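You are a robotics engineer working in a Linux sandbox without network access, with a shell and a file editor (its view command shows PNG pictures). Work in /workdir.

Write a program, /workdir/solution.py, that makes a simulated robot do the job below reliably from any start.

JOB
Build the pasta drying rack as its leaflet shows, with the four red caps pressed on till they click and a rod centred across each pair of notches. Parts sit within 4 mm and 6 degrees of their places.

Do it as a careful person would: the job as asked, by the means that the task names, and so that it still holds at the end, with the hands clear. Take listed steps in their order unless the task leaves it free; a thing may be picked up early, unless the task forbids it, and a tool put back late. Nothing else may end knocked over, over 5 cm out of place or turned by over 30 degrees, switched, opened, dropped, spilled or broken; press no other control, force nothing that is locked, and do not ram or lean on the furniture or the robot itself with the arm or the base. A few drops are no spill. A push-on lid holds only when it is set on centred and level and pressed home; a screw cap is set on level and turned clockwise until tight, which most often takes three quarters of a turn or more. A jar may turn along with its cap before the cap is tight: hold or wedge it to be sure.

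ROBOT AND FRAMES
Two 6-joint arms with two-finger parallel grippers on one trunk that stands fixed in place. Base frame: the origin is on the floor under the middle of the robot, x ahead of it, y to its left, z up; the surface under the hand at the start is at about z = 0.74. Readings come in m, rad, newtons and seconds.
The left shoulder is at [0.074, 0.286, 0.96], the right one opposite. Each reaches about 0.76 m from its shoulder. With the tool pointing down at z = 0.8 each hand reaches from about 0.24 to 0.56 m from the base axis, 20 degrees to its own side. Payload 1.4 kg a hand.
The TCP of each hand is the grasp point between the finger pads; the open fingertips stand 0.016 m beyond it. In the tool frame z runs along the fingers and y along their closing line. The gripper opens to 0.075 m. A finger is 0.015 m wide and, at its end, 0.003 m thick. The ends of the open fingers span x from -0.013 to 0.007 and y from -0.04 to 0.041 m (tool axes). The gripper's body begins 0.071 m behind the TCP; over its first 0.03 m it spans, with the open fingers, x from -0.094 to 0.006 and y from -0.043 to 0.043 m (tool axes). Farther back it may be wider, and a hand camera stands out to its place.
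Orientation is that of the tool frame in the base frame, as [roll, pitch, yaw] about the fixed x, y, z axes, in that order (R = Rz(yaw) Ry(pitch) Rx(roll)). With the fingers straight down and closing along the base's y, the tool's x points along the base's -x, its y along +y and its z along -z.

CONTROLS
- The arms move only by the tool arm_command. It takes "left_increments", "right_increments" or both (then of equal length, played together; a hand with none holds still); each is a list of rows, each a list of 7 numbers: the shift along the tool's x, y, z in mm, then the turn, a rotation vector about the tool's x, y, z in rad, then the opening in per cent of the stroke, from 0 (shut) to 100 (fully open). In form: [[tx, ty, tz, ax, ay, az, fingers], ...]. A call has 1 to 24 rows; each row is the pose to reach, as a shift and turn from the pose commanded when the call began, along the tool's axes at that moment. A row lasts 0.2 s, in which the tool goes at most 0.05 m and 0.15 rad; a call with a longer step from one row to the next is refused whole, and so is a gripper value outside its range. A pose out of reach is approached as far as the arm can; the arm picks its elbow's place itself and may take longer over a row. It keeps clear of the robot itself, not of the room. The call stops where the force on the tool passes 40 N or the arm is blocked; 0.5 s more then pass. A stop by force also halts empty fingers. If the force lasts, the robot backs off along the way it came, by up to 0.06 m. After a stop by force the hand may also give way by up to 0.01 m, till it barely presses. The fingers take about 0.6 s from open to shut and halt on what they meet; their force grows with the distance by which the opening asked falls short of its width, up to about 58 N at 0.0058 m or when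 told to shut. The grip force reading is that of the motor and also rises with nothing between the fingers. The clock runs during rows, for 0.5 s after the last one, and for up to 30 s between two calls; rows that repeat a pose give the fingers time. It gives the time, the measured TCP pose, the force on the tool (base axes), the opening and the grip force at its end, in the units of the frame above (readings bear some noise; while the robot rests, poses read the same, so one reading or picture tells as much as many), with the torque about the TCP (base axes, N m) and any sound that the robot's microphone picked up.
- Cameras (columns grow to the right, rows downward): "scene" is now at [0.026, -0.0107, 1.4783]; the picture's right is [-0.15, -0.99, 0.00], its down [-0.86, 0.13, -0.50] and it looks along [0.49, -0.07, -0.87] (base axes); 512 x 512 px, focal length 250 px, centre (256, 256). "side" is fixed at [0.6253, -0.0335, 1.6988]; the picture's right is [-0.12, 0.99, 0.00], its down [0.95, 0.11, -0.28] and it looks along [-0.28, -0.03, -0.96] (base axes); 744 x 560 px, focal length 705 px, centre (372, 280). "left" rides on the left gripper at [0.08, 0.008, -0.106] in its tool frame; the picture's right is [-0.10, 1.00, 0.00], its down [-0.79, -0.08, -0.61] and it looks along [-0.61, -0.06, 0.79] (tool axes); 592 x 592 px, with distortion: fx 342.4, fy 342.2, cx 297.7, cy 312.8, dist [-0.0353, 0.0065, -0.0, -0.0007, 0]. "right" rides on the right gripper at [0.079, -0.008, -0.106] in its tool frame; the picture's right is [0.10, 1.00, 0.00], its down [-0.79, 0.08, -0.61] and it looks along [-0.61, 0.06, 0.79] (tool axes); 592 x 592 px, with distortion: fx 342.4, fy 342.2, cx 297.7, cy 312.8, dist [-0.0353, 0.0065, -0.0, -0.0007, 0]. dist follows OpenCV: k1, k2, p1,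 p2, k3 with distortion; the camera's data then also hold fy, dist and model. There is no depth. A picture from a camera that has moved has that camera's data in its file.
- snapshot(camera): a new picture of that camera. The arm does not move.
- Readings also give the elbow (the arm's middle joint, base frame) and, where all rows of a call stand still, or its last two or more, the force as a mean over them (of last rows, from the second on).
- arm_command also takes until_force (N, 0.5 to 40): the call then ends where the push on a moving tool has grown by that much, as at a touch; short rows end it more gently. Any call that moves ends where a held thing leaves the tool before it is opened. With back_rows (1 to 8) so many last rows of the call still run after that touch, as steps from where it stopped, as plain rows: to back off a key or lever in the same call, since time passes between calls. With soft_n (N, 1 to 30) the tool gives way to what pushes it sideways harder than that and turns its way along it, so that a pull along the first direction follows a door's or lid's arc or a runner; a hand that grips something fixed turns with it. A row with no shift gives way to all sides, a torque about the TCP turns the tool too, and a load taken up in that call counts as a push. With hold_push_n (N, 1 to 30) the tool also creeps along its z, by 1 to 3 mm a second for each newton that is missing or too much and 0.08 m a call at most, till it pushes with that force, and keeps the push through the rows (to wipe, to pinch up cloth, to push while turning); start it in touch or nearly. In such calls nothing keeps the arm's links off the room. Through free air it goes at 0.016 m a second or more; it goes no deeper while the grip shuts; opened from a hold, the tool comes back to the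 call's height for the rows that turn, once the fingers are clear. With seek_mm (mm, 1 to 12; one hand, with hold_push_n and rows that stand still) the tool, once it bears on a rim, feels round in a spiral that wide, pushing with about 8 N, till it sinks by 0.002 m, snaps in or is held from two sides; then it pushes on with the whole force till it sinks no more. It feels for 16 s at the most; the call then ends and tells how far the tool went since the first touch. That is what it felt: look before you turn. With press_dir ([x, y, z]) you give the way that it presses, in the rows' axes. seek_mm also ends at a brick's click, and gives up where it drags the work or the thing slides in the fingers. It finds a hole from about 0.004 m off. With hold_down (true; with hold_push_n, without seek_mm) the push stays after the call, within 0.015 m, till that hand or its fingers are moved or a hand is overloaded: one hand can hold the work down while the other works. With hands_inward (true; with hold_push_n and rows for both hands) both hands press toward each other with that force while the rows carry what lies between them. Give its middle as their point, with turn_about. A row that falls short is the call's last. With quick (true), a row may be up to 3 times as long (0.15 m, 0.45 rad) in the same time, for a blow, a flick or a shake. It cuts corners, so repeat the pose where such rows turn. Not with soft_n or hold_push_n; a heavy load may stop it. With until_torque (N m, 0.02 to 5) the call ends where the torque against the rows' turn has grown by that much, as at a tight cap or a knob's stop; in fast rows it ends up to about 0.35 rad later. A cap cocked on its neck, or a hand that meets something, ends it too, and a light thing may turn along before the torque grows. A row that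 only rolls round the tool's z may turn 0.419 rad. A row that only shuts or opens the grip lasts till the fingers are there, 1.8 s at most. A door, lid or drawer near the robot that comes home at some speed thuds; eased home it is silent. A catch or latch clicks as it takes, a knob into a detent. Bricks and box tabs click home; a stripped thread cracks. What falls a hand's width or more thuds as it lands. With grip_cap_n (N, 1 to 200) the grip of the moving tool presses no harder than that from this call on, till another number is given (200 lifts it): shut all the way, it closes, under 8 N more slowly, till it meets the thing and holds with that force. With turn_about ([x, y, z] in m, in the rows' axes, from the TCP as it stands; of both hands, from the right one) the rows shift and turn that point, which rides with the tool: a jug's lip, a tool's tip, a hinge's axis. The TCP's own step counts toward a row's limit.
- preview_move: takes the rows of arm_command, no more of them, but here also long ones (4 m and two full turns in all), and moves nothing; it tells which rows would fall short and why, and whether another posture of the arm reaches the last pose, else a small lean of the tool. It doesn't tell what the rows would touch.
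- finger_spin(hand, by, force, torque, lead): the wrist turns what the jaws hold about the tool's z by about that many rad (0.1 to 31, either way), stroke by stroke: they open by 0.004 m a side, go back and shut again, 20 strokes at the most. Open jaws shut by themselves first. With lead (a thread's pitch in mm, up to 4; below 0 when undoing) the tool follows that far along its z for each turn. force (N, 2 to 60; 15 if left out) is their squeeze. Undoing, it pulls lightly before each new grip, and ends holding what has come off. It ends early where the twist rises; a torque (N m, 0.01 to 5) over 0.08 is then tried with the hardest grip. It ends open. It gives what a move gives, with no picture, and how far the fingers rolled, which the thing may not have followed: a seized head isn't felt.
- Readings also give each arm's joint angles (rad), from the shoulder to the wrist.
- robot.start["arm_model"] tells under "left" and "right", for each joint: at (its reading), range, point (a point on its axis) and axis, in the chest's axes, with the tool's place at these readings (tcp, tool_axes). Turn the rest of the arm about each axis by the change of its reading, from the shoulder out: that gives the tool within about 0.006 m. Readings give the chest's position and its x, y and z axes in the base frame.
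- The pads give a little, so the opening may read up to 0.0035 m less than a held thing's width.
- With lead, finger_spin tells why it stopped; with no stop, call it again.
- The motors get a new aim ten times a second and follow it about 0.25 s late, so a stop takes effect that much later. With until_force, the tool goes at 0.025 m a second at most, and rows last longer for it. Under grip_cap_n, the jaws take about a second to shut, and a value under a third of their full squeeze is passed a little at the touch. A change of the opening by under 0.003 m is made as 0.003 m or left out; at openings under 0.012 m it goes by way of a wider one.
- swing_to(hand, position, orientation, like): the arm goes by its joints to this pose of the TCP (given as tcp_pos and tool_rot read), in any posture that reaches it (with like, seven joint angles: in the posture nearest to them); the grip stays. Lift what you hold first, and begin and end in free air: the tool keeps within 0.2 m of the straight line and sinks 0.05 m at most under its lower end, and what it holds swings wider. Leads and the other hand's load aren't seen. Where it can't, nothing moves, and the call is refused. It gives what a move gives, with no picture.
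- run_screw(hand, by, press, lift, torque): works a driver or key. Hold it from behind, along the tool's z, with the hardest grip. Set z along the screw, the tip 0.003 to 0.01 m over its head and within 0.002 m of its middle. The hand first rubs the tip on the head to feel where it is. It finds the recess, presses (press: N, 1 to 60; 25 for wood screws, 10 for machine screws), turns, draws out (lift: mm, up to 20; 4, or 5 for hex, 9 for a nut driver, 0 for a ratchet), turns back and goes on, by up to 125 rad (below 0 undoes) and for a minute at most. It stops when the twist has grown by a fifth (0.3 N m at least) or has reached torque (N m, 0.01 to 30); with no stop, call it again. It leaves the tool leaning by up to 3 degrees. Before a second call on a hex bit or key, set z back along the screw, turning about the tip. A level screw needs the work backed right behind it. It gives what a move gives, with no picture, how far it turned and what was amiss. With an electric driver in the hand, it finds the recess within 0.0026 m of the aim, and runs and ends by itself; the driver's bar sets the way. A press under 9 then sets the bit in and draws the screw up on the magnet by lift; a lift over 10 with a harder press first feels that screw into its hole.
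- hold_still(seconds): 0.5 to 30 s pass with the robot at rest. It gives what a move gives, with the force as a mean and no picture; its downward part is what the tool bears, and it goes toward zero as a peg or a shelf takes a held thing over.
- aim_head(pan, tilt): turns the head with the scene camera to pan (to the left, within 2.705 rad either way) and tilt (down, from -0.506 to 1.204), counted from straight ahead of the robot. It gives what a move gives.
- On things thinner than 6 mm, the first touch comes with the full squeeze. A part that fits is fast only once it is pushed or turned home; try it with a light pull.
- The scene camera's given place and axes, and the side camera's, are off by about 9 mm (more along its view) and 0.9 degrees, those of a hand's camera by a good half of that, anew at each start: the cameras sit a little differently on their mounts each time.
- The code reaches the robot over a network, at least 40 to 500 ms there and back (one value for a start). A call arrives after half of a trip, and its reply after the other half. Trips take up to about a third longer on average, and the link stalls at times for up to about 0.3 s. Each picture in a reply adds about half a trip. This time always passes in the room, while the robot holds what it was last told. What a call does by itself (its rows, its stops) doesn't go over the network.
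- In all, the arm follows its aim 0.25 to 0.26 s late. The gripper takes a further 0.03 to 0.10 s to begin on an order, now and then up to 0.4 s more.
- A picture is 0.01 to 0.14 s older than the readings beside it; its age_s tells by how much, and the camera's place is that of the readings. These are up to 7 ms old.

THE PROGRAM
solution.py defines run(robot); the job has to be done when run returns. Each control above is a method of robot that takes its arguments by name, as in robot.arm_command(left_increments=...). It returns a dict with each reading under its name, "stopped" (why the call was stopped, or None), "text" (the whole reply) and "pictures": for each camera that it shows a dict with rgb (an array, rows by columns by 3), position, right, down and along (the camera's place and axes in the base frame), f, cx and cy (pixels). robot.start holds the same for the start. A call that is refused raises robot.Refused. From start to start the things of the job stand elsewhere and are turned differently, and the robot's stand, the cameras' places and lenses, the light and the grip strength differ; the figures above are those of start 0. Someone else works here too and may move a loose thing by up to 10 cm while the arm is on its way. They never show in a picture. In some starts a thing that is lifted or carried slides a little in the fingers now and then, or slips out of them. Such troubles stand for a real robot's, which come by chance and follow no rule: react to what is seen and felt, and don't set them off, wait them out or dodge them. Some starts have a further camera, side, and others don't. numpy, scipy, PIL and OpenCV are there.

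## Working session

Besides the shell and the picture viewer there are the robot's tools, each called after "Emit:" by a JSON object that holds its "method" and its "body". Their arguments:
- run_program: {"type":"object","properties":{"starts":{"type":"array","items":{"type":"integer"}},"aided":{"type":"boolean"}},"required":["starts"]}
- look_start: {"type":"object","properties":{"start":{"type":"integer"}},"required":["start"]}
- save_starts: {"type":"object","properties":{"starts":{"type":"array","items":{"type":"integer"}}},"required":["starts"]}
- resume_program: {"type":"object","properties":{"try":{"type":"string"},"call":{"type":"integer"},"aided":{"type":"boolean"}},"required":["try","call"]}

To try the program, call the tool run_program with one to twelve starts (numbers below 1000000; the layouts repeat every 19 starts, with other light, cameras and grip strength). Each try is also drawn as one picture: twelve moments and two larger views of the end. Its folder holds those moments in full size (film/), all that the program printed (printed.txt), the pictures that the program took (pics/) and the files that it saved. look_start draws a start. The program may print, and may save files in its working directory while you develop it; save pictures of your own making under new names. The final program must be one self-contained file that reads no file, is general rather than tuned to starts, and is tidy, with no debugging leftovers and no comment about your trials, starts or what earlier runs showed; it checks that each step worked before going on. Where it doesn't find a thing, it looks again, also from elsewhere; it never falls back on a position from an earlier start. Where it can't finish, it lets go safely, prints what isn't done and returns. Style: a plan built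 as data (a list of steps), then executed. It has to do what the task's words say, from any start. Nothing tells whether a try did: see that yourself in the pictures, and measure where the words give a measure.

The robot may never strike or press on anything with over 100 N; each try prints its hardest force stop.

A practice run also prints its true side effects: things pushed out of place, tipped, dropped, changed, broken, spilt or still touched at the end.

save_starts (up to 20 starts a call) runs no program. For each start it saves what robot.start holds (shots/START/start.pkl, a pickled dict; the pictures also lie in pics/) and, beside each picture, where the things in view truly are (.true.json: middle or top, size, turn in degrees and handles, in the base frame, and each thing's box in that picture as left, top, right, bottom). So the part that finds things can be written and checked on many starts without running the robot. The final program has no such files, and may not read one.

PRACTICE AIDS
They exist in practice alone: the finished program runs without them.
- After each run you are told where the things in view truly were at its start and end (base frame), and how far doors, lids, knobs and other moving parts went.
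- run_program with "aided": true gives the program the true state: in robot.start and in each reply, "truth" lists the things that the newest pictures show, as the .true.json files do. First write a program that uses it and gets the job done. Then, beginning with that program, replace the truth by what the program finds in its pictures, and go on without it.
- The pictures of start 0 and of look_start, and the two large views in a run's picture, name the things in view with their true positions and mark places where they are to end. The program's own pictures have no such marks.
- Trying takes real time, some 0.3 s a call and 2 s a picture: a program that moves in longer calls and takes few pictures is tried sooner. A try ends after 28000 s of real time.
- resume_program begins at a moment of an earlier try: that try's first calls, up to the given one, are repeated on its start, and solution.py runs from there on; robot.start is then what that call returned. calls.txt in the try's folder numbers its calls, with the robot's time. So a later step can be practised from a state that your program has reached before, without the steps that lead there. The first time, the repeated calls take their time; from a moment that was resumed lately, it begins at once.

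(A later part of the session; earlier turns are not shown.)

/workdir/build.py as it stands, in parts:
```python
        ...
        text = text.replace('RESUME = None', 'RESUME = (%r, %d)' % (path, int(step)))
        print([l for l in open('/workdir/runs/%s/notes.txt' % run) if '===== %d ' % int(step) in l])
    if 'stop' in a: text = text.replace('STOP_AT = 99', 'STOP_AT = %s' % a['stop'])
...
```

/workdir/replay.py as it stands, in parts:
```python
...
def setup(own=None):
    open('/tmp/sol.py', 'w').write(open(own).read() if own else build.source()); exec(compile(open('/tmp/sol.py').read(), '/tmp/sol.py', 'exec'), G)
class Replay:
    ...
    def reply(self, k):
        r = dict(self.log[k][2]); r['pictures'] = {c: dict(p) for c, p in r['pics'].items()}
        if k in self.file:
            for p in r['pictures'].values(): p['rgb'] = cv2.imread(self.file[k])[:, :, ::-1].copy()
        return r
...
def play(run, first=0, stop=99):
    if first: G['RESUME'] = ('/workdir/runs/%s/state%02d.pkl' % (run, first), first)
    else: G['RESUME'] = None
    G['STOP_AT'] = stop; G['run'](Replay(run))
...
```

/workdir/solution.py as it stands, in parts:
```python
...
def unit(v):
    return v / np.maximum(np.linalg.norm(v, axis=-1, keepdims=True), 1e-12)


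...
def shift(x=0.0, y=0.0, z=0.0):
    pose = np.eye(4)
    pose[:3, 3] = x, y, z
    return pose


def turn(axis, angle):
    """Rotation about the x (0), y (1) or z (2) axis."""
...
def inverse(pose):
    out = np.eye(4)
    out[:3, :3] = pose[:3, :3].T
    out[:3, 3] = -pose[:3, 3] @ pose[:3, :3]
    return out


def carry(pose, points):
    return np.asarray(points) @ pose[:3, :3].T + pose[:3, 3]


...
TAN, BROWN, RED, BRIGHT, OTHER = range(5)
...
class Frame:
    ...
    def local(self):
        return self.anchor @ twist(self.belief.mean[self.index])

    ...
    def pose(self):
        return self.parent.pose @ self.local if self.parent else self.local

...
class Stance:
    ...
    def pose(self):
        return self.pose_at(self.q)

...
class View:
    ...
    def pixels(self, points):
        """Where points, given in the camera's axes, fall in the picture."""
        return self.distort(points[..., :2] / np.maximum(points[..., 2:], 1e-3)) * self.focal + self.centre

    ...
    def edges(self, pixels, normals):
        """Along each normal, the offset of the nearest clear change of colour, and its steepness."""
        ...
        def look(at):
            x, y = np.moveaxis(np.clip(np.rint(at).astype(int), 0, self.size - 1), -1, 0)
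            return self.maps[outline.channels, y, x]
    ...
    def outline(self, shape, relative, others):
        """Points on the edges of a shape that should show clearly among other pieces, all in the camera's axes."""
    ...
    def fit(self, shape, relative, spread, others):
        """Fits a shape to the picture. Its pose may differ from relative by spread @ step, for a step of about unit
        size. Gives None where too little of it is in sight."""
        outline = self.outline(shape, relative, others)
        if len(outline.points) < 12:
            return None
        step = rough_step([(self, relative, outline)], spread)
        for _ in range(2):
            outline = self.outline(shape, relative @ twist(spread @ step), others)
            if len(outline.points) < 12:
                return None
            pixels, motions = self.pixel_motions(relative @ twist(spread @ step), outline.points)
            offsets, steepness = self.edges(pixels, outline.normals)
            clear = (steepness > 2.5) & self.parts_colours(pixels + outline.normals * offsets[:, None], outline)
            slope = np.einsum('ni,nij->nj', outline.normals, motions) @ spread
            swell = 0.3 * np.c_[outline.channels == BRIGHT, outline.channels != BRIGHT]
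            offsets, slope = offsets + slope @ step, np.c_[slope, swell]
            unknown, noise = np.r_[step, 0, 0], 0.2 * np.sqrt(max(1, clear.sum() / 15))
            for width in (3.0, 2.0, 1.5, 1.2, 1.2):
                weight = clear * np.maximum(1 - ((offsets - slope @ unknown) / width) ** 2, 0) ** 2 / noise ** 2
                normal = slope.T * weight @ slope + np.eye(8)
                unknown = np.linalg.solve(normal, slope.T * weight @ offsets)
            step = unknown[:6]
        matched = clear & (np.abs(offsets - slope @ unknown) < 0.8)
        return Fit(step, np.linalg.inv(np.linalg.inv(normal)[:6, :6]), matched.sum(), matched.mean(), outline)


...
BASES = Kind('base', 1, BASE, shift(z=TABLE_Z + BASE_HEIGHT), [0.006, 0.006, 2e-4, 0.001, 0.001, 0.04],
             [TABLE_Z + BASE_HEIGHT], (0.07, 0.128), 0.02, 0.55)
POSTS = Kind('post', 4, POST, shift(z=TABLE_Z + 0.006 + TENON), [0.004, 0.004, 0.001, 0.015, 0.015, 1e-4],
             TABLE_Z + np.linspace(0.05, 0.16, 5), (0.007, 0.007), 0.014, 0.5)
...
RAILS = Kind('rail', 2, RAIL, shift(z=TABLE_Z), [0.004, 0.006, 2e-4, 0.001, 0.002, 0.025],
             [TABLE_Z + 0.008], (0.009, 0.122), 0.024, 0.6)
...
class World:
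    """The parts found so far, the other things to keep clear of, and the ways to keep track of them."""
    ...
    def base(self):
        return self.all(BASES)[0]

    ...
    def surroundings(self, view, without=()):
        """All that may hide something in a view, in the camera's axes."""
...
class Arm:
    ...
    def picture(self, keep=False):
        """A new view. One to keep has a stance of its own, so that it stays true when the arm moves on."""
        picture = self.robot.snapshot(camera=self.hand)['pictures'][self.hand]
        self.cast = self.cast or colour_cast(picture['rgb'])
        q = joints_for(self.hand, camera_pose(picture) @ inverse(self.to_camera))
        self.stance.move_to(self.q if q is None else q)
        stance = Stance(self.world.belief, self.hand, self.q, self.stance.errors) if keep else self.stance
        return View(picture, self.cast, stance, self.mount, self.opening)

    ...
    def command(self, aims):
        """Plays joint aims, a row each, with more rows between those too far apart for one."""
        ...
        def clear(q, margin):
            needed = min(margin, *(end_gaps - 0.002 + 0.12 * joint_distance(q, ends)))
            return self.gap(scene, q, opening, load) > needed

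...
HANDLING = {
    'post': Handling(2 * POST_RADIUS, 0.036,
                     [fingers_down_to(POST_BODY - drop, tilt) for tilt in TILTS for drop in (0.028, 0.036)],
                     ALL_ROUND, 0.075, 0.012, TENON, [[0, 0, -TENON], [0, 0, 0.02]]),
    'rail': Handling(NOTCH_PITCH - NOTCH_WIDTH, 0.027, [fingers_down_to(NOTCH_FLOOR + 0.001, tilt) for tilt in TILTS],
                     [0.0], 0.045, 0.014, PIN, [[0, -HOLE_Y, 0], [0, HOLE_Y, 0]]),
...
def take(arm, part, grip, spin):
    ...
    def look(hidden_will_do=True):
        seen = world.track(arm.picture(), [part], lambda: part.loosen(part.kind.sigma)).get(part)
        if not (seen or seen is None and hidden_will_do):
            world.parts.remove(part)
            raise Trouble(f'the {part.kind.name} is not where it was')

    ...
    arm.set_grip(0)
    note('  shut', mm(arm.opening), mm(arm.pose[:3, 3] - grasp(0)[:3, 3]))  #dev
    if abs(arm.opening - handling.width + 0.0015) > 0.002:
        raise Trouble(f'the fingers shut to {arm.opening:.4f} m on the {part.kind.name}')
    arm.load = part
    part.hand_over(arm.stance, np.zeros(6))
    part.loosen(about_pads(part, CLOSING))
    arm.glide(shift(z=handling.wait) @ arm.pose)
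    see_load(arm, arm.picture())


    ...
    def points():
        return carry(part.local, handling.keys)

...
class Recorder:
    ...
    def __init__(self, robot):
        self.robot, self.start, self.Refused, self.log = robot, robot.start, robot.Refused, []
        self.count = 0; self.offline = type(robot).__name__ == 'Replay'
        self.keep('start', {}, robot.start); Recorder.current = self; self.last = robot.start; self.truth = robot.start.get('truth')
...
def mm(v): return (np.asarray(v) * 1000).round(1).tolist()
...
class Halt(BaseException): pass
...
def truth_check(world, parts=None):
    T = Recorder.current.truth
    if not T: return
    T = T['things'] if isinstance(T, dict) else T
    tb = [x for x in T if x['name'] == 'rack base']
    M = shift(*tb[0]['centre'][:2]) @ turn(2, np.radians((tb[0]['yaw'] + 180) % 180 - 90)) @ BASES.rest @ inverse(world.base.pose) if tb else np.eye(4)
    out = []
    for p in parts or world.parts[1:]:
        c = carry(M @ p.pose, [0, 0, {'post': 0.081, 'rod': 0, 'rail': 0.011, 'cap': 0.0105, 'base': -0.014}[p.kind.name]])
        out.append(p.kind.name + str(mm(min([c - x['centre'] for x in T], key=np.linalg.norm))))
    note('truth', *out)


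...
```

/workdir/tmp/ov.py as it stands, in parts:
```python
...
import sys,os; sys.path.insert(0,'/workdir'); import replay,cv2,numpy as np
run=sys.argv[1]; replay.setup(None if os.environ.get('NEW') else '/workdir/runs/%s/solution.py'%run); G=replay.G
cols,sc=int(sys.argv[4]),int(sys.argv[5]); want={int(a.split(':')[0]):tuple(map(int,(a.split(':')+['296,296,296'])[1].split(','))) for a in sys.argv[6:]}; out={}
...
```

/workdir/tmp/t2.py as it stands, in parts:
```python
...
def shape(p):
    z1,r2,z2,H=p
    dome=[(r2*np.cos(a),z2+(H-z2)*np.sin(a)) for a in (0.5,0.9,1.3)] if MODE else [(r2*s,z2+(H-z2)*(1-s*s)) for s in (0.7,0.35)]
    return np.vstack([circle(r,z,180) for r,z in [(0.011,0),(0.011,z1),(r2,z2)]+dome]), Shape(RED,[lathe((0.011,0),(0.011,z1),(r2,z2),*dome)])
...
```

View /workdir/tmp/m.png

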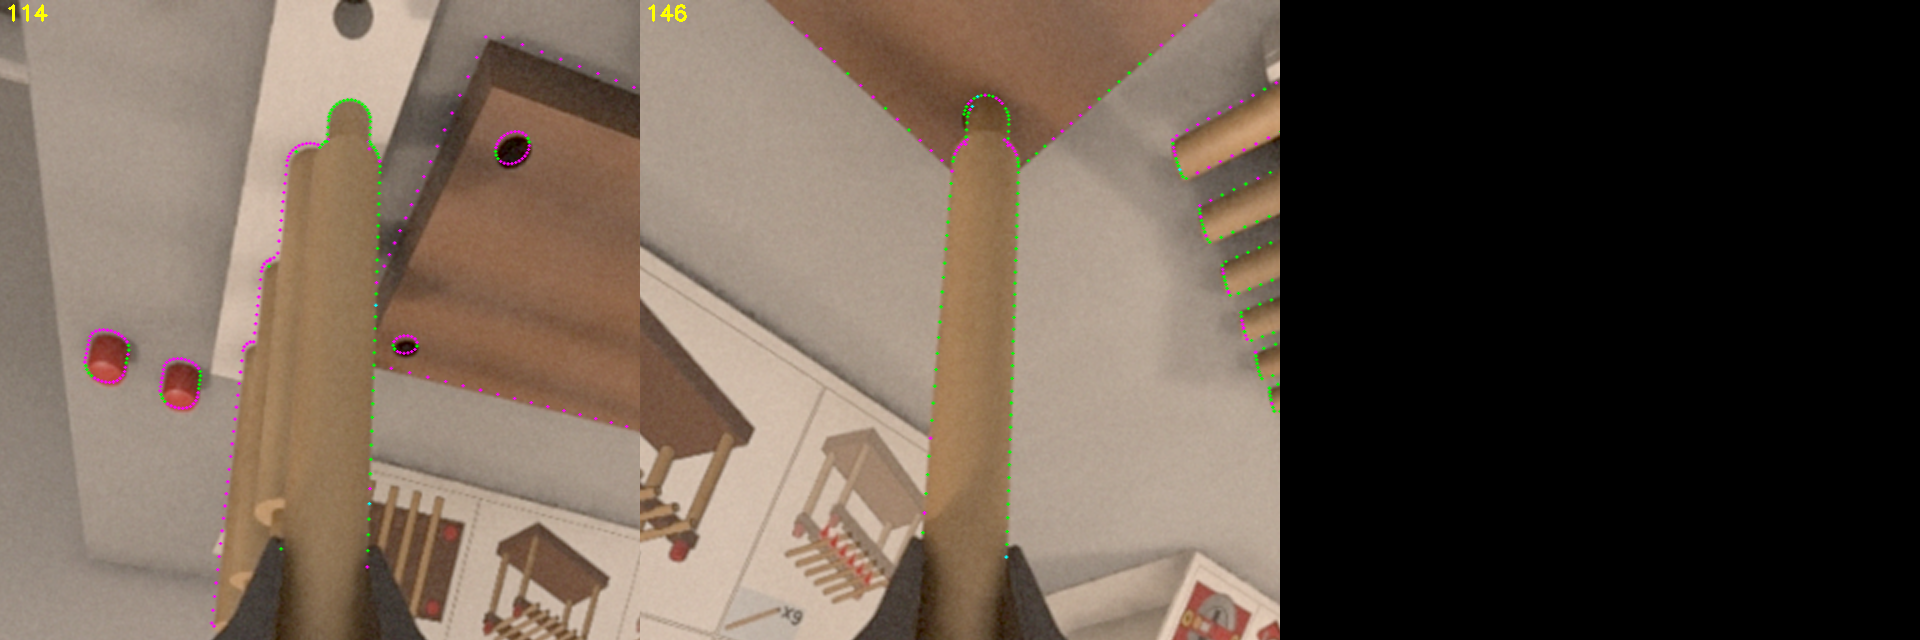

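```bash
cd /workdir && for s in 1 2 3 4 5 6; do echo "start $s"; grep -A1 entered runs/022_start$s/notes.txt | grep -v '^--' | paste - - | sed 's/ *entered \[\[\([^]]*\)\].*truth/ (\1)/; s/,//g' | awk '{printf "%s; ", $0}' | cut -c1-1000; echo; done
```

```text
start 1
[63] (0.2 1.3 13.6) post[1.3 1.0 -2.4]; [116] (-0.7 -0.6 4.0) post[-0.0 -0.4 0.0]; [152] (-0.3 -0.2 9.7) post[1.5 0.6 -0.3]; [185] (0.5 0.7 16.0) post[2.3 0.6 -5.0]; 

start 2
[113] (-0.9 -0.8 17.5) post[2.0 1.6 -3.5]; [143] (1.3 0.9 16.0) post[2.0 1.4 -4.0]; [191] (2.0 0.8 21.0) post[1.3 0.5 -0.0]; [207] (-2.3 -4.7 12.3) post[-1.6 -4.6 2.3]; [255] (0.1 0.1 13.2) post[-0.1 -0.7 -0.8]; [290] (0.3 0.0 17.0) post[3.4 0.4 -4.0]; [304] (1.8 1.1 16.9) post[4.3 0.8 -4.1]; [348] (-1.2 -0.6 19.0) rail[-0.9 0.5 0.1]; [404] (-0.6 -0.9 23.8) rail[-0.8 -0.1 -0.1]; [439] (0.8 -0.2 2.1) cap[0.9 -0.6 103.6]; [474] (-0.9 0.4 2.5) cap[0.7 0.6 1.0]; [515] (0.1 -0.7 2.6) cap[-1.0 -0.6 0.1]; [559] (0.2 0.1 2.0) cap[-0.1 0.3 -0.5]; [599] (0.4 -0.3 2.6) rod[-0.0 0.3 0.3]; [643] (-0.2 -0.5 2.7) rod[-0.6 0.1 -0.5]; [690] (-0.5 0.1 0.1) rod[-0.0 -0.4 0.2]; [721] (-1.3 -0.6 1.0) rod[0.2 -0.5 -1.2]; [769] (-0.6 -0.1 0.9) rod[-0.2 -0.7 -0.3]; [803] (0.3 -0.2 1.4) rod[1.6 -0.0 -1.6]; 

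start 3
[100] (-0.6 -0.3 8.8) post[-0.1 0.5 -0.2]; [152] (3.3 0.9 19.8) post[0.1 0.7 -1.2]; [162] (0.2 -0.0 13.1) post[0.2 0.2 -0.9]; [195] (1.6 2.8 15.2) post[2.7 1.8 -4.8]; [230] (0.1 0.3 9.4) post[1.5 0.2 -0.6]; [270] (-0.8 -1.2 19.1) rail[1.1 -0.3 0.3]; 

start 4
[101] (1.5 1.4 14.6) post[2.9 1.6 -2.4]; [151] (0.2 -0.1 13.6) post[0.0 -0.7 -1.4]; [191] (3.0 1.8 20.4) post[0.9 0.5 -0.7]; [199] (0.1 -0.1 11.0) post[0.4 0.8 -1.0]; [236] (-0.1 0.1 11.1) post[-0.0 0.4 -1.9]; [273] (-0.7 -0.7 22.5) rail[-0.6 -0.8 -0.5]; [335] (-0.8 -0.7 22.2) rail[-0.9 0.1 -0.4]; [373] (0.2 -0.2 3.8) cap[0.5 -0.1 0.4]; [415] (-0.1 0.1 1.8) cap[-1.5 -0.7 0.3]; [453] (0.1 -0.4 1.1) cap[1.5 1.5 -0.3]; [494] (-0.1 0.1 0.7) cap[-0.4 0.5 101.1]; [535] (2.0 0.4 2.0) rod[-0.4 -1.1 2.5]; [573] (-0.8 -0.5 1.8) rod[-0.5 0.2 0.6]; [608] (-0.5 -0.1 1.8) rod[1.2 -0.6 -0.1]; [651] (0.7 -0.6 0.4) rod[1.6 -1.1 -1.9]; [687] (-0.4 -0.2 -0.1) rod[1.9 -0.7 -0.2]; [722] (-0.2 -0.2 1.5) rod[2.5 -0.8 -0.2]; 

start 5
[111] (-0.4 -0.2 13.1) post[0.1 -0.0 0.1]; [152] (0.3 0.2 13.3) post[1.0 0.4 -0.7]; [188] (0.6 0.1 17.4) post[1.5 2.5 -3.6]; [196] (1.1 -0.1 17.2) post[3.2 2.6 -3.8]; [204] (1.8 1.7 13.7) post[2.5 2.9 -4.3]; [238] (-0.3 0.0 11.1) post[1.1 0.2 0.1]; [272] (0.2 -0.0 25.3) rail[0.9 -0.6 0.1]; [329] (0.1 -0.2 23.0) rail[0.7 -0.6 -0.1]; [365] (0.4 -0.2 2.5) cap[0.4 -0.4 103.1]; [402] (0.3 0.2 2.1) cap[-0.0 0.3 0.6]; [461] (0.3 -0.1 2.2) cap[0.0 0.1 0.7]; [496] (-0.8 0.5 2.5) cap[-0.5 -0.4 1.0]; [533] (0.7 -0.2 3.7) rod[1.1 -0.6 -1.1]; [567] (-0.5 -0.5 0.1) rod[1.6 -0.2 -0.8]; [599] (-1.0 0.4 0.0) rod[1.0 -0.4 -0.3]; [632] (-1.1 -0.4 1.2) rod[0.6 -0.4 -0.2]; [667] (-0.5 -0.5 0.5) rod[1.0 -0.8 -2.8]; [702] (0.1 0.6 1.9) rod[1.4 0.0 0.4]; 

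start 6
[146] (1.0 2.1 16.9) post[4.3 2.9 -4.1]; [181] (-0.3 -0.1 10.5) post[-0.3 0.4 -0.5]; [212] (-0.5 -0.3 10.5) post[0.8 0.9 -0.5]; [251] (0.2 -0.2 13.0) post[-0.1 0.5 -1.0]; [295] (-1.6 0.4 19.2) rail[-0.5 0.6 0.0]; [352] (0.0 -0.7 24.1) rail[-0.6 0.0 0.6]; [409] (1.9 -0.1 3.3) cap[12.8 108.6 35.7]; [450] (9.7 -1.8 13.6) cap[-0.7 -0.9 0.8]; [462] (-1.4 -0.6 3.0) cap[-0.6 -0.3 0.2]; [500] (-0.4 0.5 3.2) cap[0.3 0.4 0.7]; [537] (0.5 0.5 1.8) cap[-1.6 1.2 0.3]; [585] (3.0 0.9 7.1) rod[-0.9 0.1 -1.1]; [595] (7.0 0.5 3.9) rod[-0.8 -0.2 -1.5]; [601] (5.7 1.2 7.1) rod[-1.1 0.3 0.3]; [609] (2.4 1.2 7.2) rod[-0.3 0.3 0.0]; [619] (2.5 1.1 6.4) rod[-1.0 -0.1 -0.2]; [629] (3.4 -1.1 7.1) rod[-1.3 -0.1 0.1]; [637] (8.4 1.3 6.5) rod[-0.3 -0.8 -0.2]; [653] (2.5 0.4 0.8) rod[-1.3 -0.9 -0.3]; 
```

```bash
cd /workdir && cat > tmp/t4.py <<'E'
import sys,os,pickle; sys.path.insert(0,'/workdir'); import replay,cv2; run=sys.argv[1]; replay.setup('/workdir/runs/%s/solution.py'%run); G=replay.G; globals().update({k:v for k,v in G.items() if k!='__name__'})
G['note']=lambda *a:None
sl=G['see_load']; last={}
def f(arm,view):
    sl(arm,view); W=arm.world; p=arm.load; n=Recorder.current.count
    T=Recorder.current.truth; T=T['things'] if isinstance(T,dict) else T
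    tb=[x for x in T if x['name']=='rack base']
    if not tb or p.kind is RAILS: return
    M=shift(*tb[0]['centre'][:2]) @ turn(2, np.radians((tb[0]['yaw'] + 180) % 180 - 90)) @ BASES.rest @ inverse(W.base.pose)
    c=carry(M@p.pose,[0,0,{'post':0.0815,'cap':0.0103,'rod':0}[p.kind.name]]); e=min([c-x['centre'] for x in T],key=np.linalg.norm)
    if np.linalg.norm(e)>0.01 or np.linalg.norm(p.pose[:2,3]-W.base.pose[:2,3])>0.14: return
    rel=inverse(view.pose)@p.pose; ctr=carry(rel,[0,0,{'post':0.0815,'cap':0.0103,'rod':0}[p.kind.name]])
    ec=(M@view.pose)[:3,:3].T@e; scale=1-ec@ctr/(ctr@ctr)
    o=view.outline(p.shape,rel,W.surroundings(view,[p])); px=view.pixels(carry(rel,o.points)); off,st=view.edges(px,o.normals)
    ax=unit(view.pixels(carry(rel,[0,0,0.01]))-view.pixels(carry(rel,[0,0,0]))); side=o.normals@[ax[1],-ax[0]]
    r=np.hypot(*o.points[:,:2].T); R=r.max(); d=carry(rel,o.points)[:,2]; row=[]
    for lo,hi in ((0,0.165),(0.165,1)):
        k=(r>R*0.97)&(st>2.5)&(d>lo)&(d<=hi)
        a,b=off[k&(side>0.97)],off[k&(side<-0.97)]
        if len(a)>2 and len(b)>2:
            half=R*342/d[k].mean(); seen=half+(np.median(a)+np.median(b))/2; row+=[half/scale,seen-half/scale]
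        else: row+=[np.nan]*2
    last.setdefault((p.kind.name,id(p)),[]).append(row)
G['see_load']=f
import warnings; warnings.simplefilter('ignore')
replay.play(run,int(sys.argv[2]),int(sys.argv[3]))
print(run,' '.join('%s(%.0f:%.2f %.0f:%.2f)'%(k[0],*np.nanmedian(v,0)) for k,v in last.items()))
E
(for s in 1 2 3; do python3 tmp/t4.py 022_start$s 3 7 | tail -1; done) & (for s in 4 5 6; do python3 tmp/t4.py 022_start$s 3 7| tail -1; done); wait; python3 tmp/t4.py 022_start2 9 16 | tail -1 & python3 tmp/t4.py 022_start4 9 16 | tail -1; wait
```

```text
Traceback (most recent call last):
  File "/workdir/tmp/t4.py", line 26, in <module>
    replay.play(run,int(sys.argv[2]),int(sys.argv[3]))
    ~~~~~~~~~~~^^^^^^^^^^^^^^^^^^^^^^^^^^^^^^^^^^^^^^^
  File "/workdir/replay.py", line 39, in play
    G['STOP_AT'] = stop; G['run'](Replay(run))
                                  ~~~~~~^^^^^
  File "/workdir/replay.py", line 10, in __init__
    self.dir = '/workdir/runs/' + run; self.log = pickle.load(open(self.dir + '/log.pkl', 'rb'))
               ~~~~~~~~~~~~~~~~~^~~~~
TypeError: can only concatenate str (not "function") to str
Traceback (most recent call last):
  File "/workdir/tmp/t4.py", line 26, in <module>
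    replay.play(run,int(sys.argv[2]),int(sys.argv[3]))
    ~~~~~~~~~~~^^^^^^^^^^^^^^^^^^^^^^^^^^^^^^^^^^^^^^^
  File "/workdir/replay.py", line 39, in play
    G['STOP_AT'] = stop; G['run'](Replay(run))
                                  ~~~~~~^^^^^
  File "/workdir/replay.py", line 10, in __init__
    self.dir = '/workdir/runs/' + run; self.log = pickle.load(open(self.dir + '/log.pkl', 'rb'))
               ~~~~~~~~~~~~~~~~~^~~~~
TypeError: can only concatenate str (not "function") to str
Traceback (most recent call last):
  File "/workdir/tmp/t4.py", line 26, in <module>
    replay.play(run,int(sys.argv[2]),int(sys.argv[3]))
    ~~~~~~~~~~~^^^^^^^^^^^^^^^^^^^^^^^^^^^^^^^^^^^^^^^
  File "/workdir/replay.py", line 39, in play
    G['STOP_AT'] = stop; G['run'](Replay(run))
                                  ~~~~~~^^^^^
  File "/workdir/replay.py", line 10, in __init__
    self.dir = '/workdir/runs/' + run; self.log = pickle.load(open(self.dir + '/log.pkl', 'rb'))
               ~~~~~~~~~~~~~~~~~^~~~~
TypeError: can only concatenate str (not "function") to str
Traceback (most recent call last):
  File "/workdir/tmp/t4.py", line 26, in <module>
    replay.play(run,int(sys.argv[2]),int(sys.argv[3]))
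    ~~~~~~~~~~~^^^^^^^^^^^^^^^^^^^^^^^^^^^^^^^^^^^^^^^
  File "/workdir/replay.py", line 39, in play
    G['STOP_AT'] = stop; G['run'](Replay(run))
                                  ~~~~~~^^^^^
  File "/workdir/replay.py", line 10, in __init__
    self.dir = '/workdir/runs/' + run; self.log = pickle.load(open(self.dir + '/log.pkl', 'rb'))
               ~~~~~~~~~~~~~~~~~^~~~~
TypeError: can only concatenate str (not "function") to str
Traceback (most recent call last):
  File "/workdir/tmp/t4.py", line 26, in <module>
    replay.play(run,int(sys.argv[2]),int(sys.argv[3]))
    ~~~~~~~~~~~^^^^^^^^^^^^^^^^^^^^^^^^^^^^^^^^^^^^^^^
  File "/workdir/replay.py", line 39, in play
    G['STOP_AT'] = stop; G['run'](Replay(run))
                                  ~~~~~~^^^^^
  File "/workdir/replay.py", line 10, in __init__
    self.dir = '/workdir/runs/' + run; self.log = pickle.load(open(self.dir + '/log.pkl', 'rb'))
               ~~~~~~~~~~~~~~~~~^~~~~
TypeError: can only concatenate str (not "function") to str
Traceback (most recent call last):
  File "/workdir/tmp/t4.py", line 26, in <module>
    replay.play(run,int(sys.argv[2]),int(sys.argv[3]))
    ~~~~~~~~~~~^^^^^^^^^^^^^^^^^^^^^^^^^^^^^^^^^^^^^^^
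  File "/workdir/replay.py", line 39, in play
    G['STOP_AT'] = stop; G['run'](Replay(run))
                                  ~~~~~~^^^^^
  File "/workdir/replay.py", line 10, in __init__
    self.dir = '/workdir/runs/' + run; self.log = pickle.load(open(self.dir + '/log.pkl', 'rb'))
               ~~~~~~~~~~~~~~~~~^~~~~
TypeError: can only concatenate str (not "function") to str
Traceback (most recent call last):
  File "/workdir/tmp/t4.py", line 26, in <module>
    replay.play(run,int(sys.argv[2]),int(sys.argv[3]))
    ~~~~~~~~~~~^^^^^^^^^^^^^^^^^^^^^^^^^^^^^^^^^^^^^^^
  File "/workdir/replay.py", line 39, in play
    G['STOP_AT'] = stop; G['run'](Replay(run))
                                  ~~~~~~^^^^^
  File "/workdir/replay.py", line 10, in __init__
    self.dir = '/workdir/runs/' + run; self.log = pickle.load(open(self.dir + '/log.pkl', 'rb'))
               ~~~~~~~~~~~~~~~~~^~~~~
TypeError: can only concatenate str (not "function") to str
Traceback (most recent call last):
  File "/workdir/tmp/t4.py", line 26, in <module>
    replay.play(run,int(sys.argv[2]),int(sys.argv[3]))
    ~~~~~~~~~~~^^^^^^^^^^^^^^^^^^^^^^^^^^^^^^^^^^^^^^^
  File "/workdir/replay.py", line 39, in play
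    G['STOP_AT'] = stop; G['run'](Replay(run))
                                  ~~~~~~^^^^^
  File "/workdir/replay.py", line 10, in __init__
    self.dir = '/workdir/runs/' + run; self.log = pickle.load(open(self.dir + '/log.pkl', 'rb'))
               ~~~~~~~~~~~~~~~~~^~~~~
TypeError: can only concatenate str (not "function") to str
```

```bash
cd /workdir && sed -i 's/; run=sys.argv\[1\]/; RUN=sys.argv[1]/; s/%run)/%RUN)/; s/replay.play(run,/replay.play(RUN,/; s/^print(run,/print(RUN,/' tmp/t4.py; export OMP_NUM_THREADS=1 OPENBLAS_NUM_THREADS=1; (for s in 1 2 3; do python3 tmp/t4.py 022_start$s 3 7 2>&1| tail -1; done) & (for s in 4 5 6; do python3 tmp/t4.py 022_start$s 3 7 2>&1| tail -1; done); wait; python3 tmp/t4.py 022_start2 9 16 2>&1| tail -1 & python3 tmp/t4.py 022_start4 9 16 2>&1| tail -1; wait
```

```text
022_start1 post(21:-0.14 nan:nan) post(22:0.09 16:0.02) post(22:-0.14 17:-0.14) post(22:0.11 17:0.20)
022_start4 post(20:-0.17 18:-0.10) post(21:0.01 16:-0.05) post(22:0.34 16:0.11) post(21:-0.16 16:0.00)
022_start5 post(20:0.04 nan:nan) post(21:-0.04 16:-0.11) post(21:-0.25 17:-0.14) post(21:0.12 16:0.17)
022_start2 post(21:-0.28 18:-0.29) post(21:-0.05 16:-0.10) post(21:-0.07 16:0.02) post(21:-0.22 18:0.05)
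022_start6 post(21:-0.30 18:-0.30) post(22:0.04 16:0.06) post(22:-0.22 16:-0.13) post(22:0.14 16:0.11)
022_start3 post(21:-0.11 nan:nan) post(22:-0.02 16:-0.02) post(21:-0.07 17:-0.13) post(21:-0.03 17:0.10)
022_start2 cap(25:0.02 nan:nan) cap(25:-0.01 nan:nan) cap(26:0.11 nan:nan) rod(15:-0.00 nan:nan) rod(15:-0.05 nan:nan) rod(15:0.02 nan:nan)
022_start4 cap(26:0.11 nan:nan) cap(25:-0.34 nan:nan) cap(26:-0.43 nan:nan) rod(16:0.22 nan:nan) rod(16:0.06 nan:nan) rod(16:0.06 nan:nan)
```

```bash
cd /workdir && cat > tmp/force.py <<'E'
"""force.py SWELL RUN steps : replays up to the first 'entered' of each step with a patched estimator"""
import sys,os,re,pickle; sys.path.insert(0,'/workdir'); import replay,numpy as np
RUN=sys.argv[2]; src=open('/workdir/runs/%s/solution.py'%RUN).read().replace('swell = 0.3 * np.c_[outline.channels == BRIGHT, outline.channels != BRIGHT]','swell = np.c_[0.3*(outline.channels == BRIGHT), %s*(outline.channels != BRIGHT)]'%sys.argv[1])
G=replay.G; exec(compile(src,'sol','exec'),G)
N=open('/workdir/runs/%s/notes.txt'%RUN).read().splitlines(); MISS={int(l[1:].split(']')[0]) for l in N if ' miss ' in l}; ENT={int(l[1:].split(']')[0]) for l in N if ' entered ' in l}
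def ga(self,name):
    def call(**a):
        R=G['Recorder'].current; k=R.count+1
        if name=='snapshot':
            while self.log[k][0]!=name: k+=1; R.count+=1
        elif self.log[k][0]=='snapshot':
            R.count-=1; return self.reply(max(j for j in range(k) if self.log[j][0]!='snapshot'))
        return self.reply(k)
    return call
replay.Replay.__getattr__=ga
def home_in(arm,look,goal,points,tol):
    while True:
        look(); n=G['Recorder'].current.count
        if n+2 not in MISS: return
        arm.command([arm.aim])
G['home_in']=home_in; out=[]
def note(*a):
    if a[0]=='truth' and G['Recorder'].current.count in ENT:
        e=np.array(eval(a[1][a[1].index('['):])); out.append(e); raise G['Halt']()
G['note']=note
for step in eval(sys.argv[3]):
    if os.path.exists('/workdir/runs/%s/state%02d.pkl'%(RUN,step)): replay.play(RUN,step,step+1)
print('RES',sys.argv[1],RUN,[round(float(np.linalg.norm(e)),1) for e in out])
E
export OMP_NUM_THREADS=1 OPENBLAS_NUM_THREADS=1; time (for w in 0.3 0.8 2.0; do for s in 2 4 5 1 3 6; do if [ $s = 2 -o $s = 4 -o $s = 5 ]; then echo "$w 022_start$s 3,4,5,6,9,10,11,12"; else echo "$w 022_start$s 3,4,5,6"; fi; done; done | xargs -P2 -L1 python3 tmp/force.py 2>&1 | grep RES | sort)
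```

```text
RES 0.3 022_start1 [2.9, 0.4, 1.6, 5.5]
RES 0.3 022_start2 [4.3, 1.4, 1.1, 5.3, 103.6, 1.4, 1.2, 0.6]
RES 0.3 022_start3 [0.5, 1.4, 5.8, 1.6]
RES 0.3 022_start4 [4.1, 1.6, 1.2, 1.9, 0.6, 1.7, 2.1, 101.1]
RES 0.3 022_start5 [0.1, 1.3, 4.6, 1.1, 103.1, 0.7, 0.7, 1.2]
RES 0.3 022_start6 [6.6, 0.7, 1.3, 1.1]
RES 0.8 022_start1 [2.8, 0.3, 1.4, 6.0]
RES 0.8 022_start2 [4.6, 4.9, 1.1, 7.4, 1.3, 1.3, 1.6]
RES 0.8 022_start3 [0.5, 1.5, 5.2, 2.0]
RES 0.8 022_start4 [4.5, 1.7, 2.0, 2.0, 1.8, 2.4, 1.6]
RES 0.8 022_start5 [1.0, 1.5, 4.7, 1.3, 102.7, 0.7, 1.4, 1.1]
RES 0.8 022_start6 [6.7, 0.8, 1.3, 1.6]
RES 2.0 022_start1 [3.6, 0.4, 1.5, 5.8]
RES 2.0 022_start2 [4.6, 1.0, 1.4, 5.1, 1.4, 1.3, 1.9]
RES 2.0 022_start3 [1.0, 1.5, 1.8, 3.2]
RES 2.0 022_start4 [4.4, 1.7, 2.1, 2.0, 2.5, 1.5]
RES 2.0 022_start5 [0.6, 1.6, 1.4, 1.3, 102.5, 0.7, 1.1]
RES 2.0 022_start6 [6.8, 0.6, 1.2, 2.1]
real	5m49.078s
user	11m6.373s
sys	0m12.257s
```

```bash
cd /workdir && cat > tmp/t5.py <<'E'
import sys,os,pickle; sys.path.insert(0,'/workdir'); import replay,cv2; RUN=sys.argv[1]; replay.setup('/workdir/runs/%s/solution.py'%RUN); G=replay.G; globals().update({k:v for k,v in G.items() if k!='__name__'})
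def nt(*a):
    if a[0]=='  entered': raise Halt()
G['note']=nt
tr=World.track; ti=World.take_in; F=[]
def g(self,view,parts):
    r=ti(self,view,parts); F.append([(int(f.matched),round(float(f.share),2)) for f in r.values()]); return r
def f(W,view,parts,*d):
    F.clear(); r=tr(W,view,parts,*d); p=parts[0]; n=Recorder.current.count
    T=Recorder.current.truth; T=T['things'] if isinstance(T,dict) else T
    if p.kind is not POSTS: return r
    M=shift(*TB['centre'][:2]) @ turn(2, np.radians((TB['yaw'] + 180) % 180 - 90)) @ BASES.rest @ inverse(W.base.pose)
    c=carry(M@p.pose,[0,0,0.0815]); e=min([c-x['centre'] for x in T],key=np.linalg.norm)
    print(n,mm(e),F,mm(p.local[:3,3]) if p.parent else '')
    return r
TB=[x for x in replay.Replay(RUN).log[0][2]['truth'] if x['name']=='rack base'][0]
World.track=f; World.take_in=g
replay.play(RUN,int(sys.argv[2]),int(sys.argv[2])+1)
E
python3 tmp/t5.py 022_start6 3 | head -14; python3 tmp/t5.py 022_start4 3;  python3 tmp/t5.py 022_start1 6; python3 tmp/t5.py 022_start2 3 | head -14
```

```text
104 [-1.8, 0.5, 1.1] [[(62, 0.85)], [(54, 0.84)]] 
106 [-1.9, 0.5, 1.1] [[(89, 0.81)], [(92, 0.8)]] 
108 [-1.9, 0.5, 1.1] [[(97, 0.82)], [(99, 0.82)]] 
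111 [-1.9, 0.5, 1.1] [[(86, 0.83)], [(88, 0.84)]] 
114 [-0.4, 2.0, -0.7] [[(86, 0.8)], [(86, 0.78)]] [63.4, 1.1, 117.5]
118 [1.6, 1.2, -3.0] [[(100, 0.73)], [(99, 0.66)]] [63.4, 1.0, 117.7]
120 [1.5, 1.1, -1.9] [[(111, 0.8)], [(114, 0.79)]] [63.4, 0.9, 117.8]
122 [2.1, 1.2, -2.8] [[(99, 0.74)], [(101, 0.75)]] [63.4, 0.9, 117.9]
124 [1.4, 0.8, -2.3] [[(109, 0.79)], [(111, 0.8)]] [63.4, 0.9, 117.9]
126 [2.3, 1.4, -3.0] [[(98, 0.72)], [(105, 0.72)]] [63.4, 0.9, 118.0]
128 [2.4, 1.3, -2.5] [[(101, 0.75)], [(98, 0.69)]] [63.4, 0.9, 118.0]
130 [2.2, 1.5, -2.7] [[(106, 0.77)], [(110, 0.75)]] [63.4, 0.9, 118.1]
132 [2.6, 2.1, -3.5] [[(105, 0.78)], [(112, 0.82)]] [63.3, 0.8, 119.2]
134 [3.3, 2.4, -3.9] [[(102, 0.73)], [(103, 0.73)]] [63.3, 0.8, 119.3]
75 [-1.9, -0.7, 0.7] [[(57, 0.83)], [(64, 0.83)]] 
77 [-1.9, -0.7, 0.7] [[(126, 0.94)], [(127, 0.94)]] 
79 [-1.9, -0.7, 0.7] [[(136, 0.92)], [(129, 0.92)]] 
82 [-1.9, -0.7, 0.7] [[(130, 0.96)], [(106, 0.93)]] 
85 [0.4, -0.2, -1.3] [[(109, 0.84)], [(118, 0.87)]] [69.5, 0.4, 113.8]
89 [2.3, 1.6, -2.1] [[(104, 0.83)], [(106, 0.83)]] [69.5, 0.3, 113.8]
91 [1.8, 1.2, -2.8] [[(106, 0.8)], [(102, 0.81)]] [69.5, 0.3, 113.9]
93 [1.7, 1.0, -2.5] [[(115, 0.86)], [(111, 0.85)]] [69.5, 0.3, 114.0]
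95 [1.9, 0.7, -2.2] [[(108, 0.83)], [(104, 0.83)]] [69.5, 0.2, 114.0]
97 [2.1, 0.9, -2.6] [[(111, 0.86)], [(115, 0.87)]] [69.5, 0.2, 114.0]
99 [1.9, 1.5, -2.3] [[(110, 0.87)], [(109, 0.82)]] [69.5, 0.2, 114.0]
101 [2.9, 1.6, -1.9] [[(87, 0.81)], [(95, 0.83)]] [69.5, 0.2, 114.0]
165 [0.2, -0.4, 0.8] [[(124, 0.99)], [(128, 0.98)]] 
167 [0.2, -0.4, 0.8] [[(141, 0.98)], [(146, 0.99)]] 
169 [0.2, -0.4, 0.8] [[(145, 0.98)], [(150, 0.99)]] 
172 [0.2, -0.4, 0.8] [[(138, 0.99)], [(130, 0.98)]] 
175 [-0.0, -1.4, 0.0] [[(121, 0.93)], [(121, 0.94)]] [46.3, -0.6, 121.5]
177 [1.3, 0.8, 0.0] [[(107, 0.82)], [(113, 0.87)]] [46.1, -0.5, 122.2]
179 [0.9, 0.1, -0.2] [[(109, 0.89)], [(110, 0.85)]] [46.1, -0.5, 122.2]
181 [0.5, 0.9, -0.1] [[(107, 0.85)], [(105, 0.85)]] [46.1, -0.4, 122.2]
183 [0.5, 0.7, -0.4] [[(105, 0.87)], [(110, 0.87)]] [46.1, -0.4, 122.2]
185 [2.3, 0.6, -4.5] [[(0, 0.0)], [(101, 0.75)]] [50.5, 0.4, 124.9]
71 [0.9, -1.2, 0.9] [[(78, 0.89)], [(86, 0.89)]] 
73 [0.9, -1.1, 0.9] [[(97, 0.98)], [(91, 0.96)]] 
75 [0.9, -1.1, 0.9] [[(97, 0.96)], [(98, 0.95)]] 
78 [0.9, -1.1, 0.9] [[(79, 0.88)], [(70, 0.91)]] 
81 [2.3, 0.1, -1.5] [[(83, 0.78)], [(81, 0.79)]] [64.1, 0.4, 118.2]
85 [1.7, 1.5, -3.6] [[(109, 0.83)], [(107, 0.84)]] [64.1, 0.3, 118.5]
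87 [0.8, 0.8, -3.6] [[(107, 0.81)], [(103, 0.81)]] [64.1, 0.3, 118.5]
89 [1.2, 1.5, -2.8] [[(102, 0.77)], [(103, 0.79)]] [64.1, 0.3, 118.6]
91 [1.7, 1.6, -3.5] [[(110, 0.83)], [(113, 0.85)]] [64.1, 0.3, 118.7]
93 [1.5, 1.1, -4.2] [[(102, 0.79)], [(95, 0.75)]] [64.1, 0.3, 118.7]
95 [2.3, 1.3, -3.2] [[(105, 0.8)], [(108, 0.81)]] [64.1, 0.3, 118.7]
97 [1.5, 1.6, -3.6] [[(106, 0.8)], [(104, 0.79)]] [64.1, 0.3, 118.8]
99 [1.3, 0.7, -5.0] [[(105, 0.81)], [(105, 0.8)]] [64.1, 0.3, 118.7]
101 [1.9, 1.5, -3.8] [[(103, 0.82)], [(102, 0.82)]] [64.1, 0.3, 118.7]
```

```bash
cd /workdir && python3 tmp/ov.py 022_start6 3 4 2 12 114:315,68,30 118:315,68,30 && cp tmp/m.png tmp/a.png && python3 tmp/ov.py 022_start4 3 4 2 12 85:305,68,32 89:305,68,32 && python3 -c "
import cv2,numpy as np
a=cv2.imread('/workdir/tmp/a.png'); b=cv2.resize(cv2.imread('/workdir/tmp/m.png'),a.shape[1::-1]); cv2.imwrite('/workdir/tmp/m.png',np.vstack([a,b]))"
```

```text
(no output)
```

View /workdir/tmp/m.png

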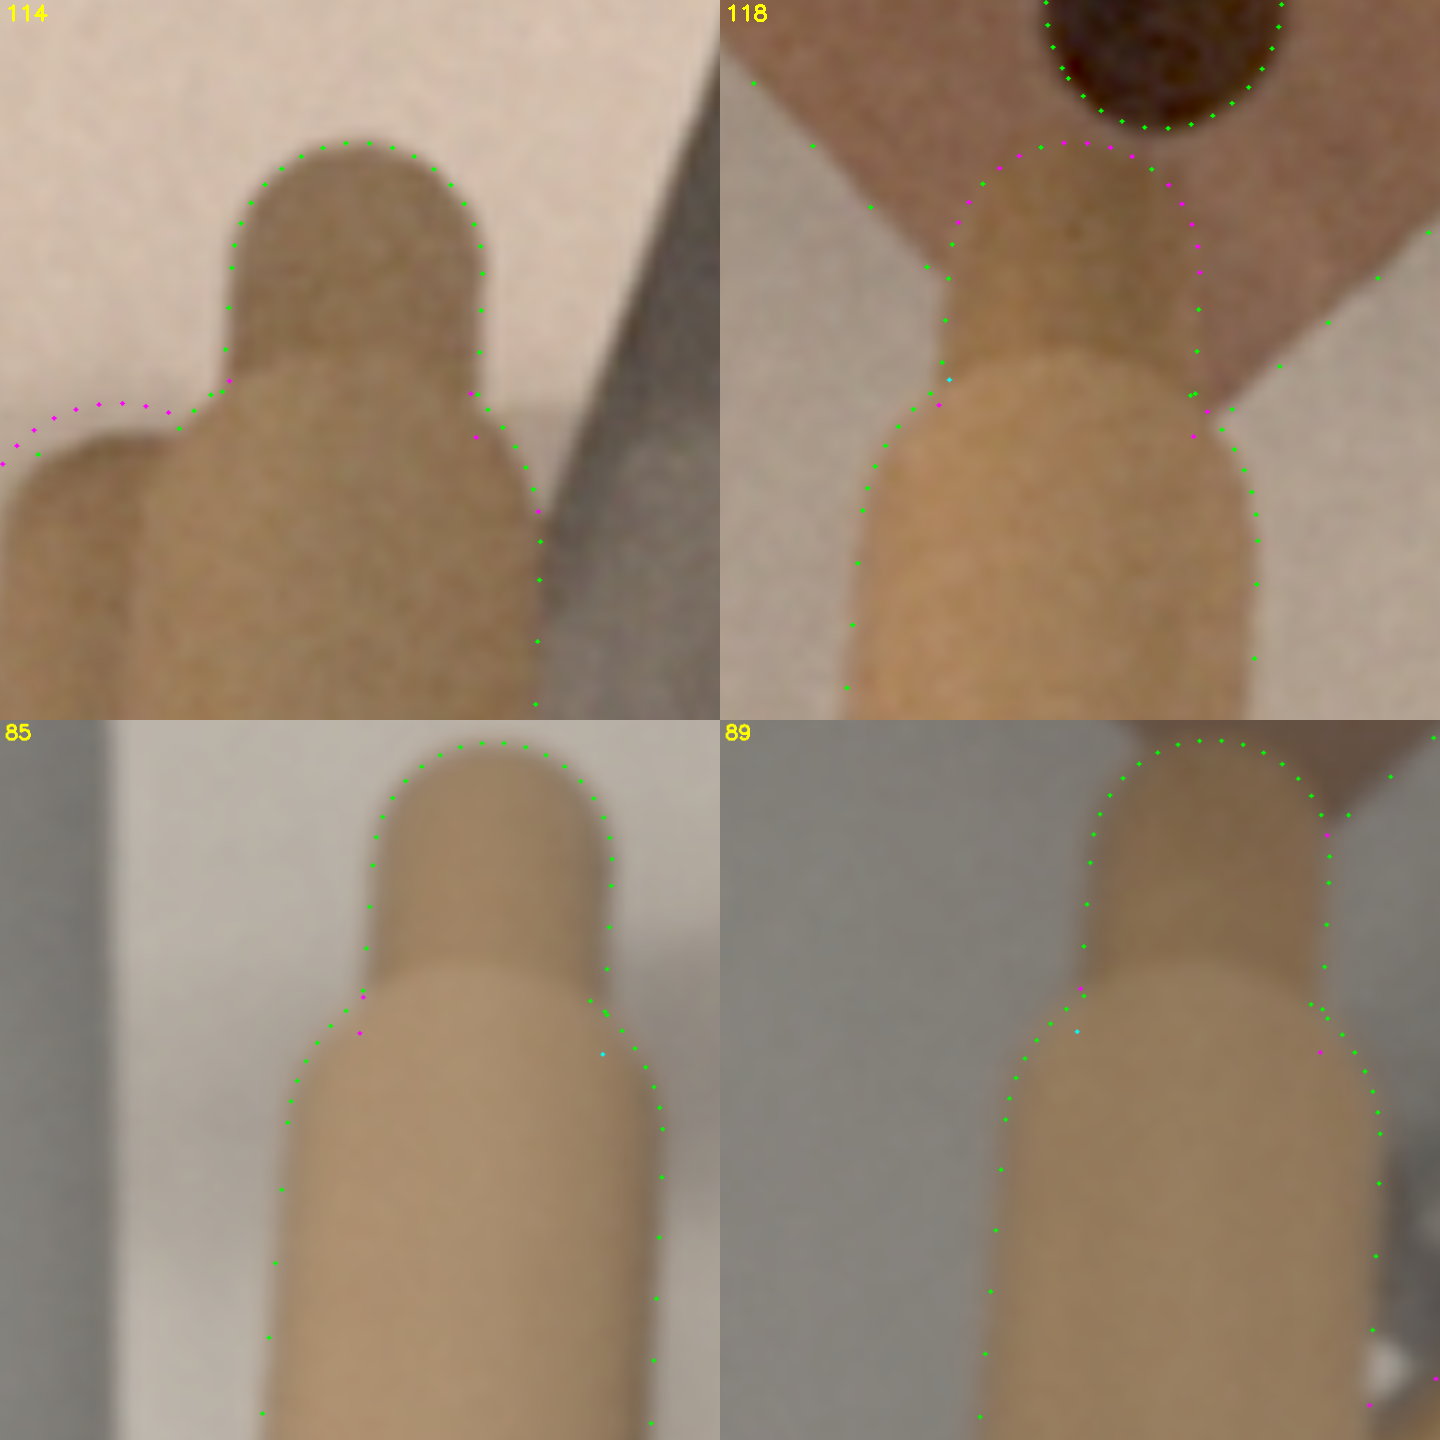

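```bash
cd /workdir && cat > tmp/t6.py <<'E'
import sys,os,pickle; sys.path.insert(0,'/workdir'); import replay,cv2; RUN=sys.argv[1]; replay.setup('/workdir/runs/%s/solution.py'%RUN); G=replay.G; globals().update({k:v for k,v in G.items() if k!='__name__'})
G['note']=lambda *a:None
sl=G['see_load']; out=[]; prev={}
def f(arm,view):
    p=arm.load; C=inverse(arm.mount.local); keys=np.array(HANDLING[p.kind.name].keys); a=view.pixels(carry(C@p.local,keys))
    sl(arm,view); b=view.pixels(carry(C@p.local,keys)); n=Recorder.current.count
    first=prev.get('p') is not p or n-prev['n']>9; prev.update(p=p,n=n)
    d=np.abs(a-b).max()
    if d>(3 if first else 1.0): out.append('%s%d%s%s'%(p.kind.name,n,'F' if first else '',(b-a).round(1).tolist()))
G['see_load']=f
replay.play(RUN,1,99)
print('RES',RUN,' '.join(out).replace(', ',' '))
E
export OMP_NUM_THREADS=1 OPENBLAS_NUM_THREADS=1; time (for s in 2 4 5 1 3; do echo 022_start$s; done | xargs -P2 -L1 python3 tmp/t6.py 2>&1 | grep RES | sort)
```

```text
RES 022_start1 post51F[[-0.1 -7.5] [0.3 -12.2]] post55[[1.5 -7.0] [1.1 -4.7]] post185[[2.4 -9.7] [2.0 -8.8]] post189[[7.8 -58.1] [6.2 -42.9]]
RES 022_start2 post113[[0.9 -6.1] [0.6 -3.6]] post143[[0.7 -5.2] [0.5 -3.6]] post286[[-0.1 0.1] [-0.0 -1.2]] post290[[0.9 -5.2] [0.7 -3.3]] rod801[[-0.2 -0.7] [-0.5 -1.6]]
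RES 022_start3 cap52F[[3.0 -0.6] [2.9 -0.8]] cap56[[-0.4 1.6] [-0.3 1.4]]
RES 022_start4 cap362F[[-3.0 -0.2] [-2.9 -0.3]] cap479F[[-3.6 -1.4] [-3.5 -1.2]] rod522F[[0.9 1.5] [-0.5 3.9]] rod720[[0.1 0.4] [0.3 1.1]]
RES 022_start5 rail260F[[4.2 -0.3] [2.3 0.1]] rail294F[[3.1 -0.7] [2.6 -0.5]] cap390F[[3.3 -1.2] [3.5 -1.3]] rod621F[[3.4 0.3] [1.1 2.0]] rod630[[0.0 -0.8] [0.1 -2.2]] rod689F[[-0.4 1.7] [-0.5 3.2]]
real	6m6.782s
user	11m13.056s
sys	0m8.969s
```

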